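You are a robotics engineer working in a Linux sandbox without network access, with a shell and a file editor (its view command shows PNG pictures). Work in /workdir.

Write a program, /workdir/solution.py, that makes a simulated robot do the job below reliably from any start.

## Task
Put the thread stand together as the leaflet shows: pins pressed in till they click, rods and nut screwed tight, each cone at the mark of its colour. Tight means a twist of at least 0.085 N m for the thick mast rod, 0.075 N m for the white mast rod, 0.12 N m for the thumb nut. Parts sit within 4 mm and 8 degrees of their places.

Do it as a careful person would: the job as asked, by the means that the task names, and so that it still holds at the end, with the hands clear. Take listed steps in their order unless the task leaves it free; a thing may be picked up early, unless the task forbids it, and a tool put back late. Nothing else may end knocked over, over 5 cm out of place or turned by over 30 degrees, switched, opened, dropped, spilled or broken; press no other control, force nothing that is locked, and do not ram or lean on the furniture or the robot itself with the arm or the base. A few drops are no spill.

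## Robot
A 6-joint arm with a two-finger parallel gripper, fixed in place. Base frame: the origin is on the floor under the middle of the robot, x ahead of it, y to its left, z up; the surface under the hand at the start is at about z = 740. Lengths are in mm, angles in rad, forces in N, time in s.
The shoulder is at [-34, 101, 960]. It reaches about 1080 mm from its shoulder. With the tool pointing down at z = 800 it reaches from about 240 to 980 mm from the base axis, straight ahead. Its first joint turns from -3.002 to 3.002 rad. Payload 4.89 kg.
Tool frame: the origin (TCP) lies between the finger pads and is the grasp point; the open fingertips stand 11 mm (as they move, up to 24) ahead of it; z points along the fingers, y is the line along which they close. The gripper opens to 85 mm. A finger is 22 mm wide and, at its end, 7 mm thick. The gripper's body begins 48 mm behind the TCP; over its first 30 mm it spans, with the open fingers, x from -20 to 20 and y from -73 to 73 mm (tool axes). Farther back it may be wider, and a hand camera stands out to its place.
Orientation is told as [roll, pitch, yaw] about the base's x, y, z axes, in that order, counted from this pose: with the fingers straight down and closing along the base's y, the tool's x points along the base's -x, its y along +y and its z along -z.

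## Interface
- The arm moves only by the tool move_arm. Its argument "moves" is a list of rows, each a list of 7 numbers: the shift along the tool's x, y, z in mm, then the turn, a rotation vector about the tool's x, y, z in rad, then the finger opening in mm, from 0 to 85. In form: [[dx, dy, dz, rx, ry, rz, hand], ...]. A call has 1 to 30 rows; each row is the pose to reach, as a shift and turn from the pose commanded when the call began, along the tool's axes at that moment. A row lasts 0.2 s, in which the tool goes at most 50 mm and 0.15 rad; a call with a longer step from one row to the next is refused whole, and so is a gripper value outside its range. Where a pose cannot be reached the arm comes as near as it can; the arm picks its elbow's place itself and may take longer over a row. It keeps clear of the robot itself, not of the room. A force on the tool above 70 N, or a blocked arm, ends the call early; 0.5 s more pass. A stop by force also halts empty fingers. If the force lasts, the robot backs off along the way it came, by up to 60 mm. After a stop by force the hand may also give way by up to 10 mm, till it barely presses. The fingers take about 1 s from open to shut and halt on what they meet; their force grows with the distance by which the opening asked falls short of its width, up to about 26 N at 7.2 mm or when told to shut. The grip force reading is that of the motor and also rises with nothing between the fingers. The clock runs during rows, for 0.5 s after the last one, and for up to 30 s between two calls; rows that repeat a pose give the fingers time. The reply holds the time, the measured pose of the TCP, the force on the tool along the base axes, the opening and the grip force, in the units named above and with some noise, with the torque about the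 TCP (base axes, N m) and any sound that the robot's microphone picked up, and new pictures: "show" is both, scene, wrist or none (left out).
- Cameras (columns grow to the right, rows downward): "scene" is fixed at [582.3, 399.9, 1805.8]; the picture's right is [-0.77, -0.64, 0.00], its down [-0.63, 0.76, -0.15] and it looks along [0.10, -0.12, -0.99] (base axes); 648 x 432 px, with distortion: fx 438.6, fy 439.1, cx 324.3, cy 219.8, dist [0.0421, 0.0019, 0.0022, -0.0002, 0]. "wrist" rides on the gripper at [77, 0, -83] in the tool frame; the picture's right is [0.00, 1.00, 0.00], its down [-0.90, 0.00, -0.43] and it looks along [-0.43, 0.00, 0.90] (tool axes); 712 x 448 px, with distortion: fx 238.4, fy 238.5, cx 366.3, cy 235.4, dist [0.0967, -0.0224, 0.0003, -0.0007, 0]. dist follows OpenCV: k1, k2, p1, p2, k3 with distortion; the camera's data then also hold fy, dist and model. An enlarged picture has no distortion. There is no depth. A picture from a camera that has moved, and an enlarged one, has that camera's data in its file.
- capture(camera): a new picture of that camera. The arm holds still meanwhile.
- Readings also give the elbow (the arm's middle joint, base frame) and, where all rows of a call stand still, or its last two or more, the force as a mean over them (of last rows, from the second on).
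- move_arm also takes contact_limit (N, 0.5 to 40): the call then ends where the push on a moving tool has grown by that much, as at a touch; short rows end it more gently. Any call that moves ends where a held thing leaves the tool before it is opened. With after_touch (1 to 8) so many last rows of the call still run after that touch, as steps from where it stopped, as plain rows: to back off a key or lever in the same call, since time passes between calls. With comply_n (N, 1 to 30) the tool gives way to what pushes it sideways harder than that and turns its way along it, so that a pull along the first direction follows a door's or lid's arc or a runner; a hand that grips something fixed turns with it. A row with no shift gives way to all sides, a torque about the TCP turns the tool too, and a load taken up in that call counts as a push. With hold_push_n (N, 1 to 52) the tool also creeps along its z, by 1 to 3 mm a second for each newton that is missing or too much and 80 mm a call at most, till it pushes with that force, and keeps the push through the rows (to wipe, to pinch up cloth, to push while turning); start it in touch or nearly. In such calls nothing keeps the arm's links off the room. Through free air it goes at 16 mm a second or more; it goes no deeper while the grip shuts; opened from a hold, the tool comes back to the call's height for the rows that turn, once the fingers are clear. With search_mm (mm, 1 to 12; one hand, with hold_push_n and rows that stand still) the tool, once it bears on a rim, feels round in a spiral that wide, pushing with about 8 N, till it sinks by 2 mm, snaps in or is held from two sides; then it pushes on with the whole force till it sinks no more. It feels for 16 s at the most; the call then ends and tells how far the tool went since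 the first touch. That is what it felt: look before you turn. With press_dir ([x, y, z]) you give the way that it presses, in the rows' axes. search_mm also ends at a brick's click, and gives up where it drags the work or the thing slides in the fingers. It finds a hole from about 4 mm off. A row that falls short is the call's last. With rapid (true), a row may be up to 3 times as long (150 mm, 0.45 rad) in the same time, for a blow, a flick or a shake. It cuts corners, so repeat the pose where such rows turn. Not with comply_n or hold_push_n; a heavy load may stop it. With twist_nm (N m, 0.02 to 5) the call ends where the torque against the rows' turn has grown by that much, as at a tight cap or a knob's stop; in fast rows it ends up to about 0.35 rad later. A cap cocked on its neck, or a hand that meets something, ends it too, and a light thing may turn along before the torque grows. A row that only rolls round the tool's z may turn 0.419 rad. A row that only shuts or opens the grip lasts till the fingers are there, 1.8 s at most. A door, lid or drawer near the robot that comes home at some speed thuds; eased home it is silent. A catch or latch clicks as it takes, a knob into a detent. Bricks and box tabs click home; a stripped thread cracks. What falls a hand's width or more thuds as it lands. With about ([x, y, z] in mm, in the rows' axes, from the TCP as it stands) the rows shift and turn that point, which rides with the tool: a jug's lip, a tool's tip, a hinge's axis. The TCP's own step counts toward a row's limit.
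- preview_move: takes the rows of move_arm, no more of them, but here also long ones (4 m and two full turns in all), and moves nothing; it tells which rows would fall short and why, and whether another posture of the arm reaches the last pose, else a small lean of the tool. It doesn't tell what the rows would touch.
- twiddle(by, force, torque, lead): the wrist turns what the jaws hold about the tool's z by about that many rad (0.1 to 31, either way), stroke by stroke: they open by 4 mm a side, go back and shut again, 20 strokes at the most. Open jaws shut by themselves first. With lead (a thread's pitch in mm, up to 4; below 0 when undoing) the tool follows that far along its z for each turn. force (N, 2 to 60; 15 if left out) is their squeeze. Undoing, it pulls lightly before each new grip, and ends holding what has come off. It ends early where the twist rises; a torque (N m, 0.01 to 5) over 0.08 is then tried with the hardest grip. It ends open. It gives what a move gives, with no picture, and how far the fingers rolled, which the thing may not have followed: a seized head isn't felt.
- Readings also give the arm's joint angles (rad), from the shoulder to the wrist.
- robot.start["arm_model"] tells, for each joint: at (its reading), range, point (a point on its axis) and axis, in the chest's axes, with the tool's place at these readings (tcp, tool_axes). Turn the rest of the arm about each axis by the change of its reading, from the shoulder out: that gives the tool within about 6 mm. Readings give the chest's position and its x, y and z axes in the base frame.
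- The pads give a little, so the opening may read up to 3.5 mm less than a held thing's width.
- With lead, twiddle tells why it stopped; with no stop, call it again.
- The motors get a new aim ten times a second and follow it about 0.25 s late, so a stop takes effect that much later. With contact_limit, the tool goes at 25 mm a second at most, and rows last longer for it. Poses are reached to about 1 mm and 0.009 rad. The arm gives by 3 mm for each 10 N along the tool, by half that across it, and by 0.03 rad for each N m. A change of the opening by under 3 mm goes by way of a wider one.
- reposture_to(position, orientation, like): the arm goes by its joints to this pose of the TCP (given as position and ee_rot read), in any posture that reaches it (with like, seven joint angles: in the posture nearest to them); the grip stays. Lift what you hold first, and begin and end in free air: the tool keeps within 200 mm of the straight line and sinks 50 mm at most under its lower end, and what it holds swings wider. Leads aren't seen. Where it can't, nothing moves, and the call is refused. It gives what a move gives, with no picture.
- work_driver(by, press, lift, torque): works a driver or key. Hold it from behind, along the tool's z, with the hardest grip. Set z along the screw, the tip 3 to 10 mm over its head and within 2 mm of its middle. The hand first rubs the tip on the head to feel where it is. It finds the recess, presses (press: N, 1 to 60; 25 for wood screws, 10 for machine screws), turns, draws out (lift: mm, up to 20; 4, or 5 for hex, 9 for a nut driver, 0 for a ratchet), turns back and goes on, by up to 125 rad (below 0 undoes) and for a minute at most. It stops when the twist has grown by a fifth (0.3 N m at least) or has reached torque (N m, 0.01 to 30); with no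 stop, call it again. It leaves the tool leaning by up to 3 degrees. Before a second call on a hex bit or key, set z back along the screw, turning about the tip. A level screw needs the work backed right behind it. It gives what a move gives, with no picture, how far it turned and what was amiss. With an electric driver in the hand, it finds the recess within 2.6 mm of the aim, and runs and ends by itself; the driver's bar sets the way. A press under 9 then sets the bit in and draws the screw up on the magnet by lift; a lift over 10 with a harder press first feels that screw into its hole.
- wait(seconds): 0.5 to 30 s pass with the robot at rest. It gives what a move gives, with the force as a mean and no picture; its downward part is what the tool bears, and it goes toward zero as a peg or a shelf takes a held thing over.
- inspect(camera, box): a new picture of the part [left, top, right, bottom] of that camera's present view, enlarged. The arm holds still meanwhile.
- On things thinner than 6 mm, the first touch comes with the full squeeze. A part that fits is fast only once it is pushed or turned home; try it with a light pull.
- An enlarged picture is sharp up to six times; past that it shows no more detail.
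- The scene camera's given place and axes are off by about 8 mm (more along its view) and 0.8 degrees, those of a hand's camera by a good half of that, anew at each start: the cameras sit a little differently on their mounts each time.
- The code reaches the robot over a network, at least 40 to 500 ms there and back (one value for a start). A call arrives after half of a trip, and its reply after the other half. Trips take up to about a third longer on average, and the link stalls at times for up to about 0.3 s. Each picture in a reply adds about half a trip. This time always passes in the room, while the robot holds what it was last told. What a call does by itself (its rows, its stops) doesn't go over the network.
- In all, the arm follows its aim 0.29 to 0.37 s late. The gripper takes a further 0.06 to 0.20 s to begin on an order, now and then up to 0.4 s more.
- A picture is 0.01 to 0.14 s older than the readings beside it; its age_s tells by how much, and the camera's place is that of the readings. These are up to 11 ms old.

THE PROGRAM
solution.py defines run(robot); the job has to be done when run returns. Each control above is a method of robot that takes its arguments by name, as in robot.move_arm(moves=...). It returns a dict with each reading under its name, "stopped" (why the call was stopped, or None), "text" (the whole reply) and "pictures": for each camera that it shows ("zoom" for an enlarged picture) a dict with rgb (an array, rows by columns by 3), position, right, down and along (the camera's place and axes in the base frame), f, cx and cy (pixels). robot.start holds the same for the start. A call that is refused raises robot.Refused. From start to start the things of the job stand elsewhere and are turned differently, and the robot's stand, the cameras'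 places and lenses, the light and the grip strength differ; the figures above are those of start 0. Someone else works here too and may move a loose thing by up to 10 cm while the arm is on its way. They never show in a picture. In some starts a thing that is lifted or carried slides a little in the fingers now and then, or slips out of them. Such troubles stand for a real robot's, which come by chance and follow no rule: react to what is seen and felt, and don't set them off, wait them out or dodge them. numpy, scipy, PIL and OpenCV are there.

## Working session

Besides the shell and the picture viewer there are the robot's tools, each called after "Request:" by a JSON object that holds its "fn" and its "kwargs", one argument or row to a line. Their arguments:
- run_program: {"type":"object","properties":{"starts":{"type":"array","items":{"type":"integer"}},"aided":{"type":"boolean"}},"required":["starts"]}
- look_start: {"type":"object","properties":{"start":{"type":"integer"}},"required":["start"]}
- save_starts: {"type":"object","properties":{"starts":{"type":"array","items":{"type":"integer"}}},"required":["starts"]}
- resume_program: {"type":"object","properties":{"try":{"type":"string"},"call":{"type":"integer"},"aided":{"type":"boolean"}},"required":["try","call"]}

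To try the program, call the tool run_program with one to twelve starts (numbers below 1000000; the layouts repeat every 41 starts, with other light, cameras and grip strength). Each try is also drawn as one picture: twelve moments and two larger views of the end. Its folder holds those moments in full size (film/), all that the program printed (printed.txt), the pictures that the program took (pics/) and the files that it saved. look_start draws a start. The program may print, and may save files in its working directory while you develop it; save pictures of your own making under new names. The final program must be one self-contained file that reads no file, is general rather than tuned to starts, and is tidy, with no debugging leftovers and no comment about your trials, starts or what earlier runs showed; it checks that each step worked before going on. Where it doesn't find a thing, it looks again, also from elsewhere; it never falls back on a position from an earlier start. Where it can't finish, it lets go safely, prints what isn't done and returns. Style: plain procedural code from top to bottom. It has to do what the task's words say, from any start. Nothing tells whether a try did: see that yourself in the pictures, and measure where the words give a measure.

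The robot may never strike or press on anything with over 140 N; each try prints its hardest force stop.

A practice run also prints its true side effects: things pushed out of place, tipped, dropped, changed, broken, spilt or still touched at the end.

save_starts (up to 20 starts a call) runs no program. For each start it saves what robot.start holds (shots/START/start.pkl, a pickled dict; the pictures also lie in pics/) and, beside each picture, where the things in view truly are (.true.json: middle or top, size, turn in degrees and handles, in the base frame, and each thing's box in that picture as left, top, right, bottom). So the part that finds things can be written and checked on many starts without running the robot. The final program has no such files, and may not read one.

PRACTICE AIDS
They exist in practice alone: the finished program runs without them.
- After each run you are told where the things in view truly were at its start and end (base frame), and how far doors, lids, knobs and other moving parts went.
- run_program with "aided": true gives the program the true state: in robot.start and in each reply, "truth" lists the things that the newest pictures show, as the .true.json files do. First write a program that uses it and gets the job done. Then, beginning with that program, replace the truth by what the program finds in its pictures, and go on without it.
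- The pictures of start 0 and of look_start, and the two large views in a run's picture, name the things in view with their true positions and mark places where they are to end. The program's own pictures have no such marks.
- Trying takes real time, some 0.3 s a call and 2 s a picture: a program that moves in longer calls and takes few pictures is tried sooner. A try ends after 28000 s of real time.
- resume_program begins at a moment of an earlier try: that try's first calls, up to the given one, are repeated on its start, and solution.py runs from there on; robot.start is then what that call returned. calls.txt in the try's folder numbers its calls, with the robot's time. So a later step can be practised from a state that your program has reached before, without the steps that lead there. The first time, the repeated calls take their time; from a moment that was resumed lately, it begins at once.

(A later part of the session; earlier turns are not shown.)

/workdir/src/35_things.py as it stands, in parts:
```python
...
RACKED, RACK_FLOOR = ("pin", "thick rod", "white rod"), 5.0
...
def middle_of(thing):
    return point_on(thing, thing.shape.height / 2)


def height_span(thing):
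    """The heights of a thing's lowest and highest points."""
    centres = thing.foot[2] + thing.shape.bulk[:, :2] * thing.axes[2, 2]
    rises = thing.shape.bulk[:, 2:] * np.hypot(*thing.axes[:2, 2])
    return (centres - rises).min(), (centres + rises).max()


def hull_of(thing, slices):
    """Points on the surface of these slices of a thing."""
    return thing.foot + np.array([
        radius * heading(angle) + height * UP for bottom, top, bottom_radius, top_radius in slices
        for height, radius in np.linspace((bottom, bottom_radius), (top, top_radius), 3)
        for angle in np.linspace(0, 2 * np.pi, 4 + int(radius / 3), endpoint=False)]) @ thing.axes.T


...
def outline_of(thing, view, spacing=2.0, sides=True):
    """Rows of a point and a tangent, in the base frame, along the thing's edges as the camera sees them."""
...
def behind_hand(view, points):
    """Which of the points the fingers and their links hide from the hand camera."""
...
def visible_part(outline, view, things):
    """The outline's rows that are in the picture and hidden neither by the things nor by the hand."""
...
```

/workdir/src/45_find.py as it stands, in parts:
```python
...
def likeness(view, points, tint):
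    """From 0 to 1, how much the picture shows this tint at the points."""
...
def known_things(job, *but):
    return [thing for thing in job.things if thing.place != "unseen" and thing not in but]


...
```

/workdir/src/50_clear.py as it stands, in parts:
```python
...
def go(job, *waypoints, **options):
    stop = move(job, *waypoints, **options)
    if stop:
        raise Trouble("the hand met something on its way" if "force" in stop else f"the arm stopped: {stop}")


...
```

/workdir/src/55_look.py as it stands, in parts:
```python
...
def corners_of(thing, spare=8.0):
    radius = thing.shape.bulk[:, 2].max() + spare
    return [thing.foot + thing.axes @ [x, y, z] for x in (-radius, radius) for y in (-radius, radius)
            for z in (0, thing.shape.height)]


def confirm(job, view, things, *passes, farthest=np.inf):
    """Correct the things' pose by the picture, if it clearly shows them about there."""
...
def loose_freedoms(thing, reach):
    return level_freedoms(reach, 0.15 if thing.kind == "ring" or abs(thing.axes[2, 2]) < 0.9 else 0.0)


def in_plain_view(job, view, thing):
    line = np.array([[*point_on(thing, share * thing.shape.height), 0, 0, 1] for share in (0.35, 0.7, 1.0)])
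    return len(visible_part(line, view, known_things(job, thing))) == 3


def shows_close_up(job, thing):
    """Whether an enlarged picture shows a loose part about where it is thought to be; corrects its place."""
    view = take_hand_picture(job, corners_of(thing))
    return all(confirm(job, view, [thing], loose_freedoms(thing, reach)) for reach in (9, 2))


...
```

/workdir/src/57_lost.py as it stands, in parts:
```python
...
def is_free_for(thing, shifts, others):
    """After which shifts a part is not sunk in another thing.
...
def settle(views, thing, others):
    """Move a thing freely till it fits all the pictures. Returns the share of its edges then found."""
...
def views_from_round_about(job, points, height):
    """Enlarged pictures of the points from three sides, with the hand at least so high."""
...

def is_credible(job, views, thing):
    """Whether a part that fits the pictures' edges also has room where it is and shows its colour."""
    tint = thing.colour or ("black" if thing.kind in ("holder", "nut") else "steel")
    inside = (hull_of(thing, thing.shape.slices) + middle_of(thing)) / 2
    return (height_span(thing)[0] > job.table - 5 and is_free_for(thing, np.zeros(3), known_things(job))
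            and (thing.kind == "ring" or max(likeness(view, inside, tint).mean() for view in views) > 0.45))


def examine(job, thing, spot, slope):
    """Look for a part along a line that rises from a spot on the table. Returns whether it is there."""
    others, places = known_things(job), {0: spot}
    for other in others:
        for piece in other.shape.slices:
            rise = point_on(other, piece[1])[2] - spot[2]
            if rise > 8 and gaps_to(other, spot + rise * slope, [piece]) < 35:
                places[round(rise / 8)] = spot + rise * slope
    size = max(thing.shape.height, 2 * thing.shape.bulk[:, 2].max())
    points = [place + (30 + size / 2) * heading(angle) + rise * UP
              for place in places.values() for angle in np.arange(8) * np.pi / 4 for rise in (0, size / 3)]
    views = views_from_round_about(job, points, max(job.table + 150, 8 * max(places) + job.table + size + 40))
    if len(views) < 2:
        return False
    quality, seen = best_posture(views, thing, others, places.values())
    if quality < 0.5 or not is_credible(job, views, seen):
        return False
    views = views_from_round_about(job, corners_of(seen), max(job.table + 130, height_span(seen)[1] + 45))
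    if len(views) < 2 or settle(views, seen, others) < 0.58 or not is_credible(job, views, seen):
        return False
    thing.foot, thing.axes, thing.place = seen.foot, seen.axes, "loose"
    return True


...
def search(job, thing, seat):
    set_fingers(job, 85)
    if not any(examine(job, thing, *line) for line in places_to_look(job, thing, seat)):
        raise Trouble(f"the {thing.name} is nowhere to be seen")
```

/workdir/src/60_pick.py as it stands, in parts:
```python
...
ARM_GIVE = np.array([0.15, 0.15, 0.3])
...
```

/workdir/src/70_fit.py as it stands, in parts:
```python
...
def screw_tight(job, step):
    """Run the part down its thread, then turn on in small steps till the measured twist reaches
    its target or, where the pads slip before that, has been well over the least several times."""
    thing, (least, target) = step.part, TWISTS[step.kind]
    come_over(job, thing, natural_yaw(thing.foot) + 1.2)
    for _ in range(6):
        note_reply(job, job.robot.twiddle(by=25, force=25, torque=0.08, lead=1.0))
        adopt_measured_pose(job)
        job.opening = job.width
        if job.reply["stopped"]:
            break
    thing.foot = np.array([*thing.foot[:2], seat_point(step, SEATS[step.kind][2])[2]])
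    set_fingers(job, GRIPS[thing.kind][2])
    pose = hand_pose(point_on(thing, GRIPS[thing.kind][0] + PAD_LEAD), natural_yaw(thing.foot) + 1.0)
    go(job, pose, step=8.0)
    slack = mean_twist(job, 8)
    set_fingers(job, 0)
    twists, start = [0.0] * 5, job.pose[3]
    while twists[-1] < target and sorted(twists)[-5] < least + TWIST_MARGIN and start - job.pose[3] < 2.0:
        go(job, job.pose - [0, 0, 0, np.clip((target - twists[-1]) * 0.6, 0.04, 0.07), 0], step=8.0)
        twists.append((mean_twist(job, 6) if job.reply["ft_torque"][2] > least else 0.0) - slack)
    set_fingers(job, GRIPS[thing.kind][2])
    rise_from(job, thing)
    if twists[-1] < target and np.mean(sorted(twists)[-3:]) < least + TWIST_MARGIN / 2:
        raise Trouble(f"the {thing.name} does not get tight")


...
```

```bash
cd /workdir && python3 - <<'E'
import re
p='src/57_lost.py'; s=open(p).read()
old=s[s.index('def is_credible'):s.index('def examine')]
new='''def is_credible(job, views, thing, quality):
    """Whether a part fits the pictures' edges, has room where it is and shows its colour.
    A standing pin or rod mirrors the table, so a very good fit has to do for it."""
    tint = thing.colour or ("black" if thing.kind in ("holder", "nut") else "steel")
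    inside = (hull_of(thing, thing.shape.slices) + middle_of(thing)) / 2
    mirrors = thing.kind in RACKED and abs(thing.axes[2, 2]) > 0.9 and quality > 0.75
    return (height_span(thing)[0] > job.table - 5 and is_free_for(thing, np.zeros(3), known_things(job))
            and (mirrors or thing.kind == "ring" or max(likeness(view, inside, tint).mean() for view in views) > 0.45))


'''
s=s.replace(old,new)
s=s.replace('''    if quality < 0.5 or not is_credible(job, views, seen):
        return False
    views = views_from_round_about(job, corners_of(seen), max(job.table + 130, height_span(seen)[1] + 45))
    if len(views) < 2 or settle(views, seen, others) < 0.58 or not is_credible(job, views, seen):
        return False
''','''    if quality < 0.5 or not is_credible(job, views, seen, quality):
        return False
    views = views_from_round_about(job, corners_of(seen), max(job.table + 130, height_span(seen)[1] + 45))
    quality = settle(views, seen, others) if len(views) >= 2 else 0.0
    if quality < 0.58 or not is_credible(job, views, seen, quality):
        return False
''')
open(p,'w').write(s)
p='src/55_look.py'; s=open(p).read()
s=s.replace('''    return len(visible_part(line, view, known_things(job, thing))) == 3
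''','''    return (len(visible_part(line, view, known_things(job, thing))) == 3
            and behind_hand(view, outline_of(thing, view)[:, :3]).mean() < 0.2)
''')
s=s.replace('''    return all(confirm(job, view, [thing], loose_freedoms(thing, reach)) for reach in (9, 2))
''','''    return confirm(job, view, [thing], loose_freedoms(thing, 9), loose_freedoms(thing, 2))
''')
open(p,'w').write(s)
E
python3 summ.py 028 | sed 's/the //g; s/NOTE //g; s/DROP.*{/{/' | cut -c1-220
```

```text
== 028_start13
   34 ! pick_up red cone is not where it was seen
   34 ! bring_nearer red cone is not where it was seen
   433 blue cone: rimq0.0 15.7
== 028_start42
   341 blue cone: {('blue thread cone', 757.0, 501.0, 782.0, 0)} !357 blue cone slipped out of fingers
   357 blue cone: search 6 spots found(lean0 true-est=[-0.1 -0.7 -0.5] ttilt=0 ) rimq0.0 14.9
== 028_start43
   367 blue cone: rimq0.29 15.1
   390 green cone: rimq0.37 15.8
== 028_start47
   255 holder: !263 holder is not where it was seen
   263 holder: search 1 spots found(lean1 true-est=[1.4 0.9 0.1] ttilt=0 ) 0.5 14.8
   408 green cone: rimq0.31 15.7
   434 red cone: rimq0.29 15.1
== 028_start48
   334 green cone: rimq0.41 15.2
   378 blue cone: search 3 spots found(lean0 true-est=[-0.7 -0.1 -0.3] ttilt=0 ) rimq0.21 16.1
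== 028_start52
   331 blue cone: rimq0.32 14.8
   360 red cone: rimq0.27 15.0
   526 nut: -0.7 3.1c !753 base does not show in picture
   753 nut: !755 base has been moved
== 028_start55
   429 blue cone: rimq0.41 15.4
   453 red cone: rimq0.0 14.8
== 028_start56
   359 blue cone: rimq0.0 14.9
   381 red cone: rimq0.0 15.9
== 028_start57
   359 blue cone: rimq0.28 15.0
   384 red cone: rimq0.36 14.6
   407 green cone: rimq0.27 16.7
== 028_start58
   226 pin: search 0 spots no no no no no no no !295 pin is nowhere to be seen
   295 pin: search 0 spots no no no no no no no no no !376 pin is nowhere to be seen
   376 pin: search 0 spots no no no no no no no no !451 pin is nowhere to be seen
   451 pin: search 0 spots no no no no no no no no !526 pin is nowhere to be seen
   526 pin: search 0 spots no no no no no no no no !601 pin is nowhere to be seen
   601 pin: search 0 spots no no no no no no no no !676 pin is nowhere to be seen
   676 pin: search 0 spots no no no no no no no no !751 pin is nowhere to be seen
   751 pin: search 0 spots no no no no no no no no !826 pin is nowhere to be seen
   826 pin: search 0 spots no no no no no no no no no !907 pin is nowhere to be seen
   907 pin: search 0 spots no no no no no no no no no !988 pin is nowhere to be seen
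== 028_start59
   340 blue cone: rimq0.36 14.9
   364 green cone: rimq0.31 14.8
== 028_start60
   317 blue cone: rimq0.42 14.8
   342 green cone: rimq0.42 15.4
```

```bash
cd /workdir && grep -n "^\[7[0-5][0-9]\]\|^\[5[2-9][0-9]\]" runs/028_start52/trace.txt | grep -v "mean_twist\|\. wait" | sed 's/^[0-9]*://; s/  */ /g' | cut -c1-260 | sed -n '30,110p'
```

```text
[535] . move 1 t=1220.4 p=[506.3, 420.8, 766.4] F=[0.14, 0.11, 0.27] Tz=0.01 w=26.8 
[536] . move 6 {'contact_limit': 6} t=1222.4 p=[506.9, 421.3, 791.3] F=[-0.4, -0.7, 0.9] Tz=0.02 w=26.8 
[536] > seat_part nut
[536] > choose_seating nut
[536] < choose_seating [[ 367.6 590.5 1013.4]/2.11/0.00 [367.6 590.5 955.4]/2.11/0.00] 0s
[536] > travel [ 367.6 590.5 1013.4]/2.11/0.00
[537] . move 24 {'contact_limit': 6} t=1228.1 p=[507.0, 420.5, 903.9] F=[0.3, 0.2, 0.5] Tz=-0.04 w=26.8 
[538] . move 11 t=1231.1 p=[367.5, 591.5, 1014.2] F=[-0.3, 0.1, -0.4] Tz=-0.01 w=26.8 
[538] > locate_stand
[539] confirm pic 99 <base done [368.1 591.3 739.5] lean0.0> q=0.62 moved=[-0. 0.2 0. ] true-est=[-0.1 -2.3 0.5] ttilt=0 tyaw=-54.0
[540] INHAND pic 100 nut q0 0.97 q 0.97 moved [ 0.3 -0.4 0. ] lean 0.4 true-est [0.8 0.6 0.3] tilt 1
[540] > feel_into_place nut
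[541] RIM pic 101 q=0.95 seen-model [0. 0.3 0. ] model true-est=[ 0.1 -1.3 1.5] ttilt=0 tyaw=20.0
[541] > gauge_grip [367.9 590.6 936.5] 2.109
[541] > touch_down [362.8 587.6 936.5] 2.109 14
[542] . move 11 {'contact_limit': 4} t=1235.4 p=[361.8, 588.4, 967.9] F=[-0.6, 0.4, -0.1] Tz=0.0 w=26.8 
[543] . move 19 {'contact_limit': 3} t=1237.4 p=[362.1, 588.0, 964.1] F=[0.2, -0.5, 0.1] Tz=0.01 w=26.8 stopped in row 7: the force on the tool changed by as much as was asked; the commanded pose now lies on the ro 
[543] < touch_down -0.702 7s
[544] . move 3 t=1238.8 p=[362.3, 587.9, 967.5] F=[-0.6, -0.2, -0.9] Tz=0.0 w=26.8 
[545] . move 3 {'contact_limit': 6} t=1240.2 p=[367.1, 591.0, 975.8] F=[-0.3, -0.4, -0.5] Tz=-0.01 w=26.8 
[545] < gauge_grip True 10s
[545] > touch_down [367.9 590.6 936.5] 2.109 8.400
[546] . move 2 t=1241.4 p=[367.0, 591.1, 979.0] F=[0.2, -0.1, 0.7] Tz=-0.02 w=26.8 
[547] . move 2 t=1242.5 p=[367.1, 591.1, 979.0] F=[-0.2, 0.0, 0.5] Tz=0.01 w=26.8 
[548] . move 25 {'contact_limit': 3} t=1247.3 p=[367.6, 591.0, 961.0] F=[0.4, -1.3, 0.0] Tz=0.04 w=26.8 stopped in row 21: the force on the tool changed by as much as was asked; the commanded pose now lies on the r 
[548] < touch_down 3.100 8s
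[548] > follow_chamfer 935.123
[548] > start_thread nut
[550] . move 8 t=1250.8 p=[368.4, 591.3, 960.8] F=[2.5, -3.0, -1.0] Tz=0.01 w=26.3 
[552] . move 2 t=1253.2 p=[368.4, 591.3, 960.8] F=[2.2, -2.7, -0.3] Tz=0.01 w=26.3 
[553] . move 8 t=1255.6 p=[369.4, 590.2, 960.8] F=[0.4, -0.4, -0.6] Tz=-0.03 w=26.3 
[555] . move 8 t=1259.1 p=[369.5, 589.0, 960.6] F=[0.6, -4.0, -0.3] Tz=0.0 w=26.3 
[557] . move 2 t=1261.4 p=[369.2, 588.6, 960.6] F=[0.2, -0.6, 0.3] Tz=0.0 w=26.3 
[558] . move 8 t=1263.8 p=[368.4, 588.0, 960.3] F=[-0.6, -0.6, 2.7] Tz=0.05 w=26.3 
[558] > holds_against_pull
[560] . move 2 t=1266.2 p=[368.3, 588.0, 960.3] F=[0.2, -0.4, -0.8] Tz=0.03 w=26.3 
[561] . move 4 t=1267.7 p=[368.3, 588.0, 960.3] F=[-0.05, 0.18, -2.46] Tz=-0.03 w=26.3 
[562] . move 4 t=1269.3 p=[368.3, 588.0, 960.4] F=[0.14, -0.35, -5.7] Tz=0.01 w=26.3 
[564] . move 3 t=1271.8 p=[368.5, 588.4, 960.3] F=[-1.2, -3.0, -3.3] Tz=-0.01 w=26.3 
[564] < holds_against_pull True 16s
[564] < start_thread True 59s
[564] < feel_into_place True 79s
[564] > let_go seated
[565] . move 1 t=1274.1 p=[368.4, 588.2, 960.3] F=[-0.19, -0.06, 0.0] Tz=0.03 w=40.3 
[566] . move 8 {'contact_limit': 6} t=1276.4 p=[368.4, 589.2, 993.3] F=[-0.3, 0.0, 0.3] Tz=-0.02 w=40.3 
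[566] < seat_part None 96s
[566] > screw_tight nut
[566] > come_over <nut seated [367.9 590.3 934.5] lean0.0> 2.087
[567] . move 1 t=1277.6 p=[368.3, 589.2, 993.3] F=[-0.01, -0.22, -0.01] Tz=0.02 w=46.2 
[567] > travel [367.9 590.3 988.1]/2.09/0.00
[568] . move 17 t=1281.8 p=[367.6, 589.6, 990.9] F=[0.0, -1.5, 1.1] Tz=-0.03 w=46.2 
[569] . move 17 t=1286.0 p=[367.5, 590.4, 988.2] F=[-0.6, -0.2, -0.7] Tz=-0.01 w=46.2 
[570] confirm pic 102 <nut seated [368.4 589.8 934.5] lean0.0> q=0.95 moved=[ 0.5 -0.6 0. ] true-est=[-0.4 -0.8 -0.5] ttilt=0 tyaw=105.0
[571] . move 7 {'contact_limit': 4} t=1288.3 p=[367.9, 590.2, 961.5] F=[0.2, 0.2, -0.2] Tz=0.02 w=46.2 
[572] . twid 0 {'by': 25, 'force': 25, 'torque': 0.08, 'lead': 1.0} t=1357.4 p=[367.5, 588.8, 958.9] F=[0.15, 0.22, 0.01] Tz=0.04 w=39.0 ['fingers rolled: 19.548', 'strokes: 7']
[573] . twid 0 {'by': 25, 'force': 25, 'torque': 0.08, 'lead': 1.0} t=1432.8 p=[367.9, 589.5, 958.3] F=[0.18, -0.03, -0.04] Tz=-0.03 w=38.1 the twist at the wrist rose to the torque asked for ['fingers rolled: 14.242', 'strokes: 7']
[574] . move 1 t=1434.0 p=[367.9, 589.5, 958.3] F=[0.1, 0.05, 0.1] Tz=-0.03 w=46.3 
[575] . move 13 t=1437.4 p=[368.7, 589.0, 955.1] F=[0.1, 0.2, -0.9] Tz=0.05 w=46.3 
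[584] . move 1 t=1447.5 p=[368.7, 588.9, 955.2] F=[-0.25, -0.17, 0.27] Tz=-0.02 w=26.2 
[585] . move 2 t=1448.7 p=[368.7, 589.4, 955.1] F=[-1.5, -2.8, -0.1] Tz=-0.01 w=25.4 
[586] . move 2 t=1449.9 p=[368.6, 589.4, 955.0] F=[-1.3, -3.7, 1.0] Tz=0.08 w=25.4 
[587] . move 2 t=1451.1 p=[368.5, 589.4, 955.0] F=[-2.3, -3.7, 0.2] Tz=0.1 w=25.4 
[588] . move 2 t=1452.2 p=[368.6, 589.3, 954.9] F=[-2.0, -3.2, -0.4] Tz=0.14 w=25.4 
[595] . move 2 t=1459.8 p=[368.5, 589.2, 954.8] F=[-2.1, -3.8, -1.0] Tz=0.14 w=25.4 
[700] . move 2 t=1575.9 p=[368.2, 590.1, 954.4] F=[-0.3, -0.4, -3.2] Tz=0.37 w=25.2 
[707] . move 2 t=1583.5 p=[368.2, 590.7, 954.5] F=[-0.9, -0.1, -3.6] Tz=0.39 w=25.2 
[714] . move 2 t=1591.1 p=[368.0, 589.9, 954.5] F=[0.6, -0.4, -2.5] Tz=0.32 w=25.2 
[721] . move 2 t=1598.7 p=[368.0, 589.8, 954.5] F=[0.4, -0.7, -2.6] Tz=0.39 w=25.2 
[728] . move 2 t=1606.3 p=[368.0, 590.0, 954.5] F=[0.4, 0.2, -3.1] Tz=0.43 w=25.2 
[735] . move 2 t=1613.9 p=[368.0, 590.2, 954.5] F=[-0.4, -0.3, -3.6] Tz=0.4 w=25.2 
[742] . move 2 t=1621.6 p=[368.0, 590.3, 954.6] F=[-0.4, 0.0, -3.2] Tz=0.42 w=25.2 
[749] . move 1 t=1630.4 p=[367.9, 590.4, 955.4] F=[-0.28, 0.06, -1.17] Tz=-0.01 w=46.2 
[750] . move 8 {'contact_limit': 6} t=1632.8 p=[368.6, 589.8, 986.6] F=[-0.3, 0.9, 0.0] Tz=-0.02 w=46.2 
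[750] < screw_tight None 930s
[750] > check_seated nut
[750] > travel [ 368.1 591.3 1009.5]/0.89/0.00
[751] . move 6 t=1634.7 p=[367.3, 591.6, 1009.9] F=[0.3, -0.8, 0.4] Tz=-0.03 w=46.2 
[751] > locate_stand
[752] UNCONFIRMED pic 103 <base done [368.1 591.3 739.5] lean0.0> q=0.28 moved=[0. 0. 0.] true-est=[-0.1 -1.3 0.5] ttilt=0 tyaw=-72.0
[753] ! locate_stand the base does not show in the picture
[753] ! check_seated the base does not show in the picture
```

```bash
cd /workdir && grep "UNCONF" runs/028_start*/trace.txt | sed 's/  */ /g; s/runs.028_//; s/.trace.txt//' | cut -c1-200 | grep -v start58
```

```text
start13:[33] UNCONFIRMED pic 18 <red cone loose [927.2 644.4 739.9] lean0.0> q=0.15 moved=[0. 0. 0.] true-est=[-12.2 -72.4 -0.4] ttilt=0 tyaw=-33.0
start13:[34] UNCONFIRMED pic 19 <red cone loose [927.2 644.4 739.9] lean0.0> q=0.18 moved=[0. 0. 0.] true-est=[-12.2 -72.4 -0.4] ttilt=0 tyaw=-33.0
start13:[62] UNCONFIRMED pic 35 <pin loose [726.1 203.5 744.9] lean0.0> q=0.50 moved=[0. 0. 0.] true-est=[-0.1 0.5 0.1] ttilt=0 tyaw=-112.0
start42:[35] UNCONFIRMED pic 18 <pin loose [631.2 148.5 745. ] lean0.0> q=0.63 moved=[0. 0. 0.] true-est=[-2.2 0.5 -0. ] ttilt=0 tyaw=-99.0
start42:[126] UNCONFIRMED pic 26 <pin loose [628.9 149.9 745. ] lean0.0> q=0.65 moved=[0. 0. 0.] true-est=[ 0.1 -0.9 -0. ] ttilt=0 tyaw=-99.0
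start42:[127] UNCONFIRMED pic 27 <pin loose [674. 143. 745.] lean0.0> q=0.68 moved=[0. 0. 0.] true-est=[-1. -1. -0.] ttilt=0 tyaw=-99.0
start42:[128] UNCONFIRMED pic 28 <ring loose [466.2 194.8 740. ] lean0.0> q=0.67 moved=[0. 0. 0.] true-est=[-0.2 2.2 -0. ] ttilt=0 tyaw=-119.0
start42:[246] UNCONFIRMED pic 44 <holder loose [546.5 560.6 740. ] lean0.0> q=0.78 moved=[0. 0. 0.] true-est=[ 2.5 0.4 -0. ] ttilt=0 tyaw=18.0
start42:[247] UNCONFIRMED pic 45 <holder loose [676. 597. 740.] lean0.0> q=0.75 moved=[0. 0. 0.] true-est=[ 3. -0. -0.] ttilt=0 tyaw=-26.0
start42:[278] UNCONFIRMED pic 53 <blue cone loose [759.3 500.2 740. ] lean0.0> q=0.82 moved=[0. 0. 0.] true-est=[ 1.7 -2.2 -0.5] ttilt=0 tyaw=-161.0
start42:[346] UNCONFIRMED pic 68 <red cone loose [829.4 552.3 740. ] lean0.0> q=0.82 moved=[0. 0. 0.] true-est=[ 3.6 -2.3 -0.5] ttilt=0 tyaw=73.0
start42:[427] UNCONFIRMED pic 100 <green cone loose [904.4 500.2 740. ] lean0.0> q=0.88 moved=[0. 0. 0.] true-est=[ 3.6 -3.2 -0.5] ttilt=0 tyaw=-17.0
start42:[450] UNCONFIRMED pic 107 <nut loose [824. 54.3 740. ] lean0.0> q=0.80 moved=[0. 0. 0.] true-est=[-3. -1.3 -0. ] ttilt=0 tyaw=13.0
start43:[35] UNCONFIRMED pic 18 <thick rod loose [469.3 557.2 744.9] lean0.0> q=0.46 moved=[0. 0. 0.] true-est=[ 0.7 1.8 -0.4] ttilt=0 tyaw=-54.0
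start43:[169] UNCONFIRMED pic 26 <pin loose [388. 498.5 744.9] lean0.0> q=0.58 moved=[0. 0. 0.] true-est=[1. 1.5 0.1] ttilt=0 tyaw=-54.0
start43:[170] UNCONFIRMED pic 27 <pin loose [425.1 526.7 744.9] lean0.0> q=0.62 moved=[0. 0. 0.] true-est=[ 0.9 -0.7 0.1] ttilt=0 tyaw=-54.0
start47:[31] UNCONFIRMED pic 15 <thick rod loose [ 26.2 -788.5 745.2] lean0.0> q=0.46 moved=[0. 0. 0.] true-est=[-1.2 3.5 -0.7] ttilt=0 tyaw=146.0
start47:[32] UNCONFIRMED pic 16 <pin loose [ 81.4 -705.1 745.2] lean0.0> q=0.57 moved=[0. 0. 0.] true-est=[-0.4 3.1 -0.2] ttilt=0 tyaw=146.0
start47:[33] UNCONFIRMED pic 17 <white rod loose [ -4.1 -834.4 745.2] lean0.0> q=0.72 moved=[0. 0. 0.] true-est=[-1.9 3.4 -0.2] ttilt=0 tyaw=146.0
start47:[34] UNCONFIRMED pic 18 <nut loose [ -66.8 -747.3 740.2] lean0.0> q=0.77 moved=[0. 0. 0.] true-est=[-0.2 4.3 -0.2] ttilt=0 tyaw=-113.0
start47:[263] UNCONFIRMED pic 43 <holder loose [ 301. -633.8 740.2] lean0.0> q=0.20 moved=[0. 0. 0.] true-est=[21. 95.8 -0.2] ttilt=0 tyaw=-24.0
start47:[319] UNCONFIRMED pic 63 <holder loose [ 482.8 -678.8 740.2] lean0.0> q=0.78 moved=[0. 0. 0.] true-est=[-1.8 -2.2 -0.2] ttilt=0 tyaw=165.0
start47:[320] UNCONFIRMED pic 64 <red cone loose [ 385.4 -765.6 740.2] lean0.0> q=0.77 moved=[0. 0. 0.] true-est=[-2.4 -1.4 -0.7] ttilt=0 tyaw=-87.0
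start47:[353] UNCONFIRMED pic 72 <holder loose [ 454. -829.5 740.2] lean0.0> q=0.79 moved=[0. 0. 0.] true-est=[-3. -2.5 -0.2] ttilt=0 tyaw=-41.0
start47:[388] UNCONFIRMED pic 80 <blue cone loose [ 492.7 -546.8 740.2] lean0.0> q=0.84 moved=[0. 0. 0.] true-est=[-0.7 -2.2 -0.7] ttilt=0 tyaw=126.0
start47:[413] UNCONFIRMED pic 87 <green cone loose [ 258.3 -772.3 740.2] lean0.0> q=0.83 moved=[0. 0. 0.] true-est=[-2.3 0.3 -0.7] ttilt=0 tyaw=144.0
start48:[36] UNCONFIRMED pic 18 <pin loose [551.3 120. 744.7] lean0.0> q=0.50 moved=[0. 0. 0.] true-est=[-1.3 1. 0.3] ttilt=0 tyaw=-106.0
start48:[176] UNCONFIRMED pic 31 <pin loose [594.3 108.9 744.7] lean0.0> q=0.50 moved=[0. 0. 0.] true-est=[-1.3 0.1 0.3] ttilt=0 tyaw=-106.0
start48:[276] UNCONFIRMED pic 49 <blue cone loose [605.2 475.8 739.7] lean0.0> q=0.11 moved=[0. 0. 0.] true-est=[-90.2 10.2 -0.2] ttilt=0 tyaw=120.0
start48:[277] UNCONFIRMED pic 50 <blue cone loose [605.2 475.8 739.7] lean0.0> q=0.11 moved=[0. 0. 0.] true-est=[-90.2 10.2 -0.2] ttilt=0 tyaw=120.0
start52:[128] UNCONFIRMED pic 22 <pin loose [500.2 475.1 744.5] lean0.0> q=0.66 moved=[0. 0. 0.] true-est=[-0.2 -1.1 0.5] ttilt=0 tyaw=-67.0
start52:[336] UNCONFIRMED pic 59 <blue cone loose [ 9.2 629.1 739.5] lean0.0> q=0.11 moved=[0. 0. 0.] true-est=[39.8 34.9 -0. ] ttilt=0 tyaw=-75.0
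start52:[337] UNCONFIRMED pic 60 <blue cone loose [ 9.2 629.1 739.5] lean0.0> q=0.18 moved=[0. 0. 0.] true-est=[39.8 34.9 -0. ] ttilt=0 tyaw=-75.0
start52:[752] UNCONFIRMED pic 103 <base done [368.1 591.3 739.5] lean0.0> q=0.28 moved=[0. 0. 0.] true-est=[-0.1 -1.3 0.5] ttilt=0 tyaw=-72.0
start52:[754] UNCONFIRMED pic 105 <base done [368.1 591.3 739.5] lean0.0> q=0.30 moved=[0. 0. 0.] true-est=[-0.1 -1.3 0.5] ttilt=0 tyaw=-72.0
start55:[261] UNCONFIRMED pic 30 <pin loose [621.4 17.7 745.3] lean0.0> q=0.67 moved=[0. 0. 0.] true-est=[ 1.6 0.3 -0.3] ttilt=0 tyaw=-105.0
start56:[202] UNCONFIRMED pic 30 <pin loose [617.9 86.9 745.1] lean0.0> q=0.72 moved=[0. 0. 0.] true-est=[-0.9 0.1 -0.1] ttilt=0 tyaw=-90.0
start57:[232] UNCONFIRMED pic 35 <pin loose [522.8 425.4 745.2] lean0.0> q=0.85 moved=[0. 0. 0.] true-est=[ 2.2 1.6 -0.2] ttilt=0 tyaw=-54.0
start59:[35] UNCONFIRMED pic 18 <pin loose [618.6 223.7 744.8] lean0.0> q=0.46 moved=[0. 0. 0.] true-est=[-0.6 0.3 0.2] ttilt=0 tyaw=-104.0
start59:[177] UNCONFIRMED pic 31 <pin loose [617.4 224.3 744.8] lean0.0> q=0.49 moved=[0. 0. 0.] true-est=[0.6 0.7 0.2] ttilt=0 tyaw=-104.0
start60:[33] UNCONFIRMED pic 18 <pin loose [417.1 498.8 744.8] lean0.0> q=0.35 moved=[0. 0. 0.] true-est=[0.9 1.2 0.2] ttilt=0 tyaw=-60.0
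start60:[34] UNCONFIRMED pic 19 <pin loose [455.9 521.7 744.8] lean0.0> q=0.45 moved=[0. 0. 0.] true-est=[1.1 0.3 0.2] ttilt=0 tyaw=-60.0
start60:[35] UNCONFIRMED pic 20 <nut loose [544. 440.5 739.8] lean0.0> q=0.65 moved=[0. 0. 0.] true-est=[ 3. -1.5 0.2] ttilt=0 tyaw=-88.0
start60:[124] UNCONFIRMED pic 28 <pin loose [417.1 498.2 744.8] lean0.0> q=0.80 moved=[0. 0. 0.] true-est=[0.9 1.8 0.2] ttilt=0 tyaw=-60.0
start60:[160] UNCONFIRMED pic 34 <pin loose [456. 521.2 744.8] lean0.0> q=0.41 moved=[0. 0. 0.] true-est=[1. 0.8 0.2] ttilt=0 tyaw=-60.0
```

```bash
cd /workdir && grep "^\[5[7-9][0-9]\]\|^\[[67][0-9][0-9]\]" runs/028_start52/trace.txt | grep "< mean_twist\|\. move" | sed 's/  */ /g' | cut -c1-130 | sed -n '1,75p'
```

```text
[571] . move 7 {'contact_limit': 4} t=1288.3 p=[367.9, 590.2, 961.5] F=[0.2, 0.2, -0.2] Tz=0.02 w=46.2 
[574] . move 1 t=1434.0 p=[367.9, 589.5, 958.3] F=[0.1, 0.05, 0.1] Tz=-0.03 w=46.3 
[575] . move 13 t=1437.4 p=[368.7, 589.0, 955.1] F=[0.1, 0.2, -0.9] Tz=0.05 w=46.3 
[583] < mean_twist 0.004 7s
[584] . move 1 t=1447.5 p=[368.7, 588.9, 955.2] F=[-0.25, -0.17, 0.27] Tz=-0.02 w=26.2 
[585] . move 2 t=1448.7 p=[368.7, 589.4, 955.1] F=[-1.5, -2.8, -0.1] Tz=-0.01 w=25.4 
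[586] . move 2 t=1449.9 p=[368.6, 589.4, 955.0] F=[-1.3, -3.7, 1.0] Tz=0.08 w=25.4 
[587] . move 2 t=1451.1 p=[368.5, 589.4, 955.0] F=[-2.3, -3.7, 0.2] Tz=0.1 w=25.4 
[588] . move 2 t=1452.2 p=[368.6, 589.3, 954.9] F=[-2.0, -3.2, -0.4] Tz=0.14 w=25.4 
[594] < mean_twist 0.040 25s
[595] . move 2 t=1459.8 p=[368.5, 589.2, 954.8] F=[-2.1, -3.8, -1.0] Tz=0.14 w=25.4 
[601] < mean_twist 0.013 25s
[602] . move 2 t=1467.4 p=[368.4, 589.2, 954.7] F=[-2.1, -3.2, 0.5] Tz=0.2 w=25.4 
[608] < mean_twist 0.042 23s
[609] . move 2 t=1475.0 p=[368.5, 589.3, 954.3] F=[-1.8, -3.4, -0.5] Tz=0.26 w=24.3 
[615] < mean_twist 0.042 25s
[616] . move 2 t=1483.6 p=[368.4, 589.5, 954.2] F=[-1.6, -3.1, -1.7] Tz=0.13 w=24.3 
[622] < mean_twist 0.053 25s
[623] . move 2 t=1491.2 p=[368.4, 590.2, 954.4] F=[-1.3, -2.7, -3.5] Tz=0.23 w=24.3 
[629] < mean_twist 0.100 19s
[630] . move 2 t=1498.8 p=[368.3, 590.2, 954.4] F=[-0.9, -1.0, -6.6] Tz=0.31 w=24.3 
[636] < mean_twist 0.112 20s
[637] . move 2 t=1506.5 p=[368.2, 590.3, 954.4] F=[-2.1, -1.1, -5.7] Tz=0.29 w=24.3 
[643] < mean_twist 0.122 18s
[644] . move 2 t=1514.1 p=[368.1, 590.2, 954.4] F=[-0.1, -0.1, -6.9] Tz=0.35 w=24.3 
[650] < mean_twist 0.103 18s
[651] . move 2 t=1521.7 p=[368.3, 591.0, 954.4] F=[-3.8, 0.8, -3.8] Tz=0.27 w=24.3 
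[657] < mean_twist 0.132 19s
[658] . move 2 t=1530.2 p=[368.5, 590.9, 954.4] F=[1.7, 3.2, -2.2] Tz=0.13 w=24.9 
[664] < mean_twist 0.100 19s
[665] . move 2 t=1537.8 p=[368.5, 589.7, 954.3] F=[1.6, 0.0, -3.1] Tz=0.32 w=24.9 
[671] < mean_twist 0.118 16s
[672] . move 2 t=1545.4 p=[368.5, 589.8, 954.3] F=[0.0, 0.1, -4.0] Tz=0.37 w=25.2 
[678] < mean_twist 0.148 18s
[679] . move 2 t=1553.0 p=[368.3, 590.1, 954.4] F=[-0.8, -0.9, -3.2] Tz=0.38 w=25.2 
[685] < mean_twist 0.148 20s
[686] . move 2 t=1560.7 p=[368.4, 590.2, 954.4] F=[-0.8, -0.2, -3.0] Tz=0.39 w=25.2 
[692] < mean_twist 0.167 19s
[693] . move 2 t=1568.3 p=[368.3, 589.7, 954.4] F=[-0.3, 0.0, -6.7] Tz=0.2 w=25.2 
[699] < mean_twist 0.127 18s
[700] . move 2 t=1575.9 p=[368.2, 590.1, 954.4] F=[-0.3, -0.4, -3.2] Tz=0.37 w=25.2 
[706] < mean_twist 0.147 20s
[707] . move 2 t=1583.5 p=[368.2, 590.7, 954.5] F=[-0.9, -0.1, -3.6] Tz=0.39 w=25.2 
[713] < mean_twist 0.160 23s
[714] . move 2 t=1591.1 p=[368.0, 589.9, 954.5] F=[0.6, -0.4, -2.5] Tz=0.32 w=25.2 
[720] < mean_twist 0.152 17s
[721] . move 2 t=1598.7 p=[368.0, 589.8, 954.5] F=[0.4, -0.7, -2.6] Tz=0.39 w=25.2 
[727] < mean_twist 0.157 23s
[728] . move 2 t=1606.3 p=[368.0, 590.0, 954.5] F=[0.4, 0.2, -3.1] Tz=0.43 w=25.2 
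[734] < mean_twist 0.162 16s
[735] . move 2 t=1613.9 p=[368.0, 590.2, 954.5] F=[-0.4, -0.3, -3.6] Tz=0.4 w=25.2 
[741] < mean_twist 0.172 20s
[742] . move 2 t=1621.6 p=[368.0, 590.3, 954.6] F=[-0.4, 0.0, -3.2] Tz=0.42 w=25.2 
[748] < mean_twist 0.173 15s
[749] . move 1 t=1630.4 p=[367.9, 590.4, 955.4] F=[-0.28, 0.06, -1.17] Tz=-0.01 w=46.2 
[750] . move 8 {'contact_limit': 6} t=1632.8 p=[368.6, 589.8, 986.6] F=[-0.3, 0.9, 0.0] Tz=-0.02 w=46.2 
[751] . move 6 t=1634.7 p=[367.3, 591.6, 1009.9] F=[0.3, -0.8, 0.4] Tz=-0.03 w=46.2 
[758] . move 1 t=1639.4 p=[367.3, 591.6, 1009.8] F=[0.11, -0.02, -0.07] Tz=-0.01 w=85.1 
[765] . move 9 t=1643.8 p=[259.2, 381.5, 1038.8] F=[0.2, -0.1, 0.0] Tz=0.02 w=85.1 
```

```bash
cd /workdir && cat > dev/tight.py <<'E'
import sys,re,glob
for f in sorted(sum([glob.glob(f'runs/{r}_*/trace.txt') for r in sys.argv[1:]],[])):
    L=open(f).read().split('\n'); i=0
    while i<len(L):
        m=re.search(r'> screw_tight (.*)',L[i])
        if m:
            j=i
            while j<len(L)-1 and '< screw_tight' not in L[j] and '! screw_tight' not in L[j]: j+=1
            seg=L[i:j]; tw=[float(x) for l in seg for x in re.findall(r'< mean_twist (\S+)',l)]
            mv=[l for l in seg if '. move 2 ' in l]
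            F=[[float(v) for v in re.search(r'F=\[(.*?)\]',l).group(1).split(',')] for l in mv][-5:]
            Fm=[round(sum(c)/len(c),1) for c in zip(*F)]
            ys=[re.search(r'tyaw=(\S+)',l).group(1) for l in L[:i] if '<base' in l and 'tyaw' in l][-1:]+[re.search(r'tyaw=(\S+)',l).group(1) for l in L[j:] if '<base' in l and 'tyaw' in l][:1]
            print(f[5:-10],m.group(1)[:5],len(mv),'F',Fm,'yaw',*ys,' '.join(f'{(t-tw[0])*100:.0f}' for t in tw[1:]))
            i=j
        i+=1
E
python3 dev/tight.py 025 028 | cut -c1-170
```

```text
025_start13 thick 12 F [-4.5, 0.1, 0.2] yaw -103.0 -103.0 12 11 9 9 3 6 10 15 18 18 19
025_start42 thick 6 F [-0.0, -0.7, -2.4] yaw -99.0 -99.0 3 6 4 4 15 20
025_start43 thick 14 F [2.9, 2.6, -0.2] yaw -66.0 -66.0 9 10 12 10 9 2 11 13 13 14 14 10 15
025_start43 white 10 F [1.6, 1.0, 0.2] yaw -66.0 -66.0 7 4 9 7 10 5 12 14 19
025_start43 nut 42 F [-2.0, 2.8, -0.2] yaw -66.0 -67.0 6 2 7 9 10 12 11 12 12 14 14 14 16 15 14 13 14 15 14 13 15 12 11 14 14 9 4
025_start43 nut 14 F [3.1, 0.9, 0.1] yaw -66.0 -67.0 15 10 9 5 4 17 17 18 16 17
025_start44 thick 7 F [-2.3, -0.3, 0.5] yaw -104.0 -104.0 1 12 11 12 16 18 20
025_start44 white 5 F [-2.9, 2.0, -0.2] yaw -103.0 -104.0 8 5 1 10 19
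025_start44 nut 17 F [-3.3, 1.5, -0.0] yaw -104.0 -104.0 2 7 9 10 10 10 12 11 14 15 14 17 18 16 18 17
025_start45 thick 6 F [-3.1, -0.7, 0.4] yaw -99.0 -99.0 8 10 15 4 8 24
025_start45 white 3 F [-2.6, 1.4, -0.3] yaw -99.0 -99.0 6 8 26
025_start45 nut 24 F [-2.8, 3.2, 2.4] yaw -99.0 -100.0 4 0 0 0 -3 3 7 9 9 11 11 11 14 14 14 14 15 16 15 16 19
025_start46 thick 5 F [-2.0, -0.3, 0.1] yaw -121.0 -121.0 2 9 11 6 22
025_start46 white 6 F [-2.1, -1.1, -2.0] yaw -121.0 -122.0 6 7 17 13 21
025_start46 nut 27 F [-1.4, 3.2, 0.8] yaw -122.0 -122.0 2 5 5 6 8 9 10 4 3 8 10 11 13 14 14 14 17 12 17 17 18 16
025_start48 thick 5 F [-3.7, 0.3, 2.2] yaw -99.0 -99.0 0 8 13 20
025_start48 white 5 F [-3.9, -0.5, -0.9] yaw -99.0 -99.0 3 11 15 19
025_start48 nut 26 F [1.6, -0.9, 1.4] yaw -99.0 -101.0 2 2 6 6 8 11 9 13 11 12 14 12 14 16 16 14 18 19
025_start49 thick 4 F [-2.0, 1.9, 0.3] yaw 72.0 72.0 14 8 4 19
025_start49 white 8 F [-1.5, 3.4, -0.0] yaw 72.0 72.0 3 4 3 10 15 16 16 22
025_start49 nut 14 F [-0.2, -0.6, -0.1] yaw 72.0 72.0 6 8 9 10 8 12 13 13 16 14 16 18 20
025_start50 thick 8 F [-3.8, -1.0, 1.8] yaw -97.0 -97.0 9 10 13 13 11 17 13 16
025_start50 white 14 F [-3.0, 1.5, -1.6] yaw -97.0 -97.0 10 10 11 10 11 13 14 9 9 9 4 10 7 18
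025_start50 nut 25 F [-0.7, 2.7, 0.2] yaw -97.0 -97.0 7 7 5 8 10 10 12 11 13 11 10 12 6 2 1 14 12 12 16 16 17 19
025_start51 thick 11 F [-4.3, -0.4, 0.1] yaw -107.0 -107.0 7 9 6 6 6 11 14 16 16 20
025_start51 white 18 F [-1.7, 0.9, 3.2] yaw -107.0 -107.0 7 5 5 3 4 7 9 16 14 12 12 9 6 8 10 17
025_start51 nut 21 F [-4.4, 1.7, 1.6] yaw -107.0 -107.0 4 8 10 8 10 11 11 12 14 13 15 15 16 18 19
025_start53 thick 7 F [-3.7, -2.2, 0.5] yaw -60.0 -60.0 7 13 13 14 15 14
025_start53 white 5 F [-3.5, -2.4, 2.2] yaw -60.0 -60.0 1 6 5 15 19
025_start53 nut 25 F [-2.8, -0.3, -0.3] yaw -60.0 -61.0 -0 6 5 6 9 11 11 11 12 16 14 13 17 14 18 17 18
028_start13 thick 16 F [-4.2, 1.7, 1.5] yaw -103.0 -103.0 9 11 8 13 -7 15 8 14 10 11 8 3 2 10 14 18
028_start13 white 6 F [-4.8, -1.7, 0.8] yaw -103.0 -103.0 10 12 12 14 16 16
028_start13 nut 20 F [-2.3, 3.1, 0.2] yaw -103.0 -104.0 4 8 9 12 12 11 13 15 14 17 17 17 17 18
028_start42 thick 4 F [0.5, 1.5, 1.3] yaw -99.0 -99.0 1 9 13 19
028_start42 white 6 F [-1.2, -0.2, 2.8] yaw -99.0 -99.0 -0 1 5 11 12 20
028_start42 nut 21 F [-0.1, -0.7, 0.0] yaw -99.0 -99.0 -1 0 8 9 9 8 11 13 13 13 14 16 16 17 18 20
028_start43 thick 13 F [1.1, 3.1, 0.0] yaw -66.0 -66.0 6 6 11 13 12 14 13 10 17 12
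028_start43 white 21 F [-1.6, -0.1, 2.7] yaw -67.0 -67.0 8 7 8 6 7 7 4 9 12 13 11 8 8 7 4 2 4 13 13 12
028_start43 nut 36 F [-2.7, 3.9, 0.0] yaw -67.0 -67.0 4 4 9 8 10 10 10 9 14 15 14 16 15 17 14 15 15 16 14 11 12 13 7 4 -1 16
028_start47 thick 8 F [2.4, 4.4, 0.6] yaw 46.0 46.0 10 10 11 8 10 16 19 33
028_start47 white 6 F [3.2, 1.9, -0.3] yaw 46.0 46.0 4 8 7 7 12 21
028_start47 nut 23 F [3.1, 0.2, 0.3] yaw 46.0 45.0 2 1 6 9 2 9 -1 9 10 10 12 12 13 14 14 17 18 18 17 18
028_start48 thick 7 F [-5.8, 0.5, 0.7] yaw -99.0 -99.0 9 15 14 14 16 20
028_start48 white 9 F [-3.6, 0.3, -0.4] yaw -99.0 -99.0 1 5 13 17 13 14 9 13
028_start48 nut 23 F [-0.2, 2.3, -2.1] yaw -99.0 -100.0 4 5 4 1 8 7 11 9 10 14 11 13 16 13 14 17 20
028_start52 thick 5 F [-2.1, -1.6, 0.4] yaw -54.0 -54.0 6 8 9 18 25
028_start52 white 4 F [-0.3, -0.1, -0.2] yaw -54.0 -54.0 8 3 11 18
028_start52 nut 26 F [0.1, -0.2, -3.0] yaw -54.0 -72.0 4 1 4 4 5 10 11 12 10 13 10 11 14 14 16 12 14 16 15 15 16 17 17
028_start55 thick 21 F [-0.7, 3.4, -0.7] yaw -115.0 -116.0 5 10 9 4 4 5 9 15 15 14 9 9 3 5 7 15 10 13
028_start55 white 33 F [-0.1, 0.2, -2.6] yaw -116.0 -116.0 5 5 3 5 7 7 7 12 13 9 9 8 5 4 4 6 10 9 9 10 5 3 1 9 12 12 9 8 8 4 3
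028_start55 nut 36 F [1.4, 1.6, 0.0] yaw -116.0 -117.0 5 3 1 8 9 10 10 11 12 13 13 15 13 15 14 14 14 13 14 14 13 14
028_start56 thick 10 F [-2.5, -0.3, 1.2] yaw -99.0 -99.0 11 12 13 11 18 13 11 9 7 24
028_start56 white 4 F [-1.7, -0.2, 2.9] yaw -99.0 -99.0 5 11 12 19
028_start56 nut 17 F [-3.8, 2.0, 3.7] yaw -99.0 -100.0 10 9 -0 -1 9 12 12 14 13 15 16 15 18 18 20
028_start57 thick 8 F [1.3, 0.3, -0.2] yaw -59.0 -59.0 4 10 10 9 9 4 15 20
028_start57 white 5 F [0.2, 1.3, 1.4] yaw -59.0 -59.0 10 12 9 19
028_start57 nut 20 F [-0.1, 0.1, -2.9] yaw -59.0 -63.0 5 7 8 9 10 12 12 12 13 14 12 14 15 16 17 17 16 18
028_start58 thick 9 F [0.5, 0.7, 0.1] yaw -107.0 -107.0 7 10 -2 11 15 18 19 15 16
028_start59 thick 6 F [0.9, -0.4, 1.4] yaw -99.0 -99.0 11 13 8 7 7 19
028_start59 white 7 F [1.6, 0.2, 3.2] yaw -99.0 -99.0 7 7 6 5 9 17 25
028_start59 nut 24 F [0.0, -0.8, 2.9] yaw -99.0 -99.0 4 4 4 1 9 10 11 12 13 12 14 14 15 16 16 19 18 18
028_start60 thick 4 F [1.5, 2.2, 0.9] yaw -72.0 -72.0 5 7 11 21
028_start60 white 4 F [1.4, 2.8, -0.5] yaw -72.0 -72.0 3 5 12 19
028_start60 nut 17 F [0.2, 1.6, -0.2] yaw -72.0 -72.0 4 5 8 10 10 10 12 14 14 12 15 18 18 16 20
```

```bash
cd /workdir && python3 - <<'E'
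p='src/70_fit.py'; s=open(p).read()
s=s.replace('''        go(job, job.pose - [0, 0, 0, np.clip((target - twists[-1]) * 0.6, 0.04, 0.07), 0], step=8.0)
''','''        sink = max(-job.reply["wrist_force"][2] - 0.5, 0.0) * ARM_GIVE[2]
        go(job, job.pose - [0, 0, sink, np.clip((target - twists[-1]) * 0.6, 0.04, 0.07), 0], step=8.0)
''')
s=s.replace('''    its target or, where the pads slip before that, has been well over the least several times."""''','''    its target or, where the pads slip before that, has been well over the least several times.
    The hand sinks with the part, so that it does not lift the stand and turn it along."""''')
open(p,'w').write(s)
E
awk 'length>120 {print FILENAME": "FNR": "$0}' src/*.py; python3 - <<'E'
import pickle,glob,numpy as np
for f in sorted(glob.glob('shots/*/start.pkl'))[:40]:
    d=pickle.load(open(f,'rb')); m=d['arm_model']
    j=m['joints'][0] if 'joints' in m else m
    print(f[6:-10],d['chest position'],np.round(d['position']),str(j)[:110]) if int(f.split('/')[1])%5==0 else None
E
```

```text
src/45_find.py: 97:         tops[kind] = cv2.dilate(np.clip(cv2.filter2D(likeness(view, grid, "steel"), -1, kernel), 0, 0.5), np.ones((3, 3)))
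src/57_lost.py: 53:     return np.mean([fit_things(view, [copy(thing)], level_freedoms(1.0) + lean_freedoms(0.01), others) for view in views])
src/70_fit.py: 105:     options = [(abs(yaw), [hand_pose(home + height * UP, natural_yaw(home) + yaw) for height in (40, 0)]) for yaw in YAWS]
0 [-0.2, -0.2, 959.9] [ 389.  490. 1010.] {'at': [0.75084, 0.24312, 0.0, 1.63991, 1.88286, 1.57062, 0.75032], 'range': [[-2.96706, 2.96706], [-1.65806, 
10 [0.0, 0.0, 959.9] [ 559.  -38. 1038.] {'at': [-0.34662, 0.011, 0.0, 1.82998, 1.8408, 1.5708, -0.34645], 'range': [[-2.96706, 2.96706], [-1.65806, 1.
125 [-0.1, -0.1, 960.0] [314. 422. 982.] {'at': [0.75328, 0.03927, 0.0, 1.95198, 1.99125, 1.57097, 0.75171], 'range': [[-2.96706, 2.96706], [-1.65806, 
15 [0.0, 0.0, 960.1] [ 547. -239. 1072.] {'at': [-0.70633, 0.09285, 0.0, 1.65457, 1.74795, 1.57149, -0.70633], 'range': [[-2.96706, 2.96706], [-1.65806
170 [-0.1, -0.1, 960.0] [ 178. -427. 1071.] {'at': [-1.60867, -0.15132, 0.0, 1.89386, 1.74271, 1.5708, -1.60867], 'range': [[-2.96706, 2.96706], [-1.65806
5 [-0.0, 0.0, 960.0] [ 467.  319. 1047.] {'at': [0.40212, 0.0459, 0.0, 1.77064, 1.81602, 1.56992, 0.40195], 'range': [[-2.96706, 2.96706], [-1.65806, 1
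60 [0.0, -0.2, 960.0] [ 381.  444. 1040.] {'at': [0.69831, 0.12287, 0.0, 1.70588, 1.82876, 1.5708, 0.69813], 'range': [[-2.96706, 2.96706], [-1.65806, 1
90 [0.0, 0.0, 959.9] [ 391. -210. 1060.] {'at': [-0.91316, -0.28013, 0.0, 2.02249, 1.74236, 1.5708, -0.91316], 'range': [[-2.96706, 2.96706], [-1.65806
```

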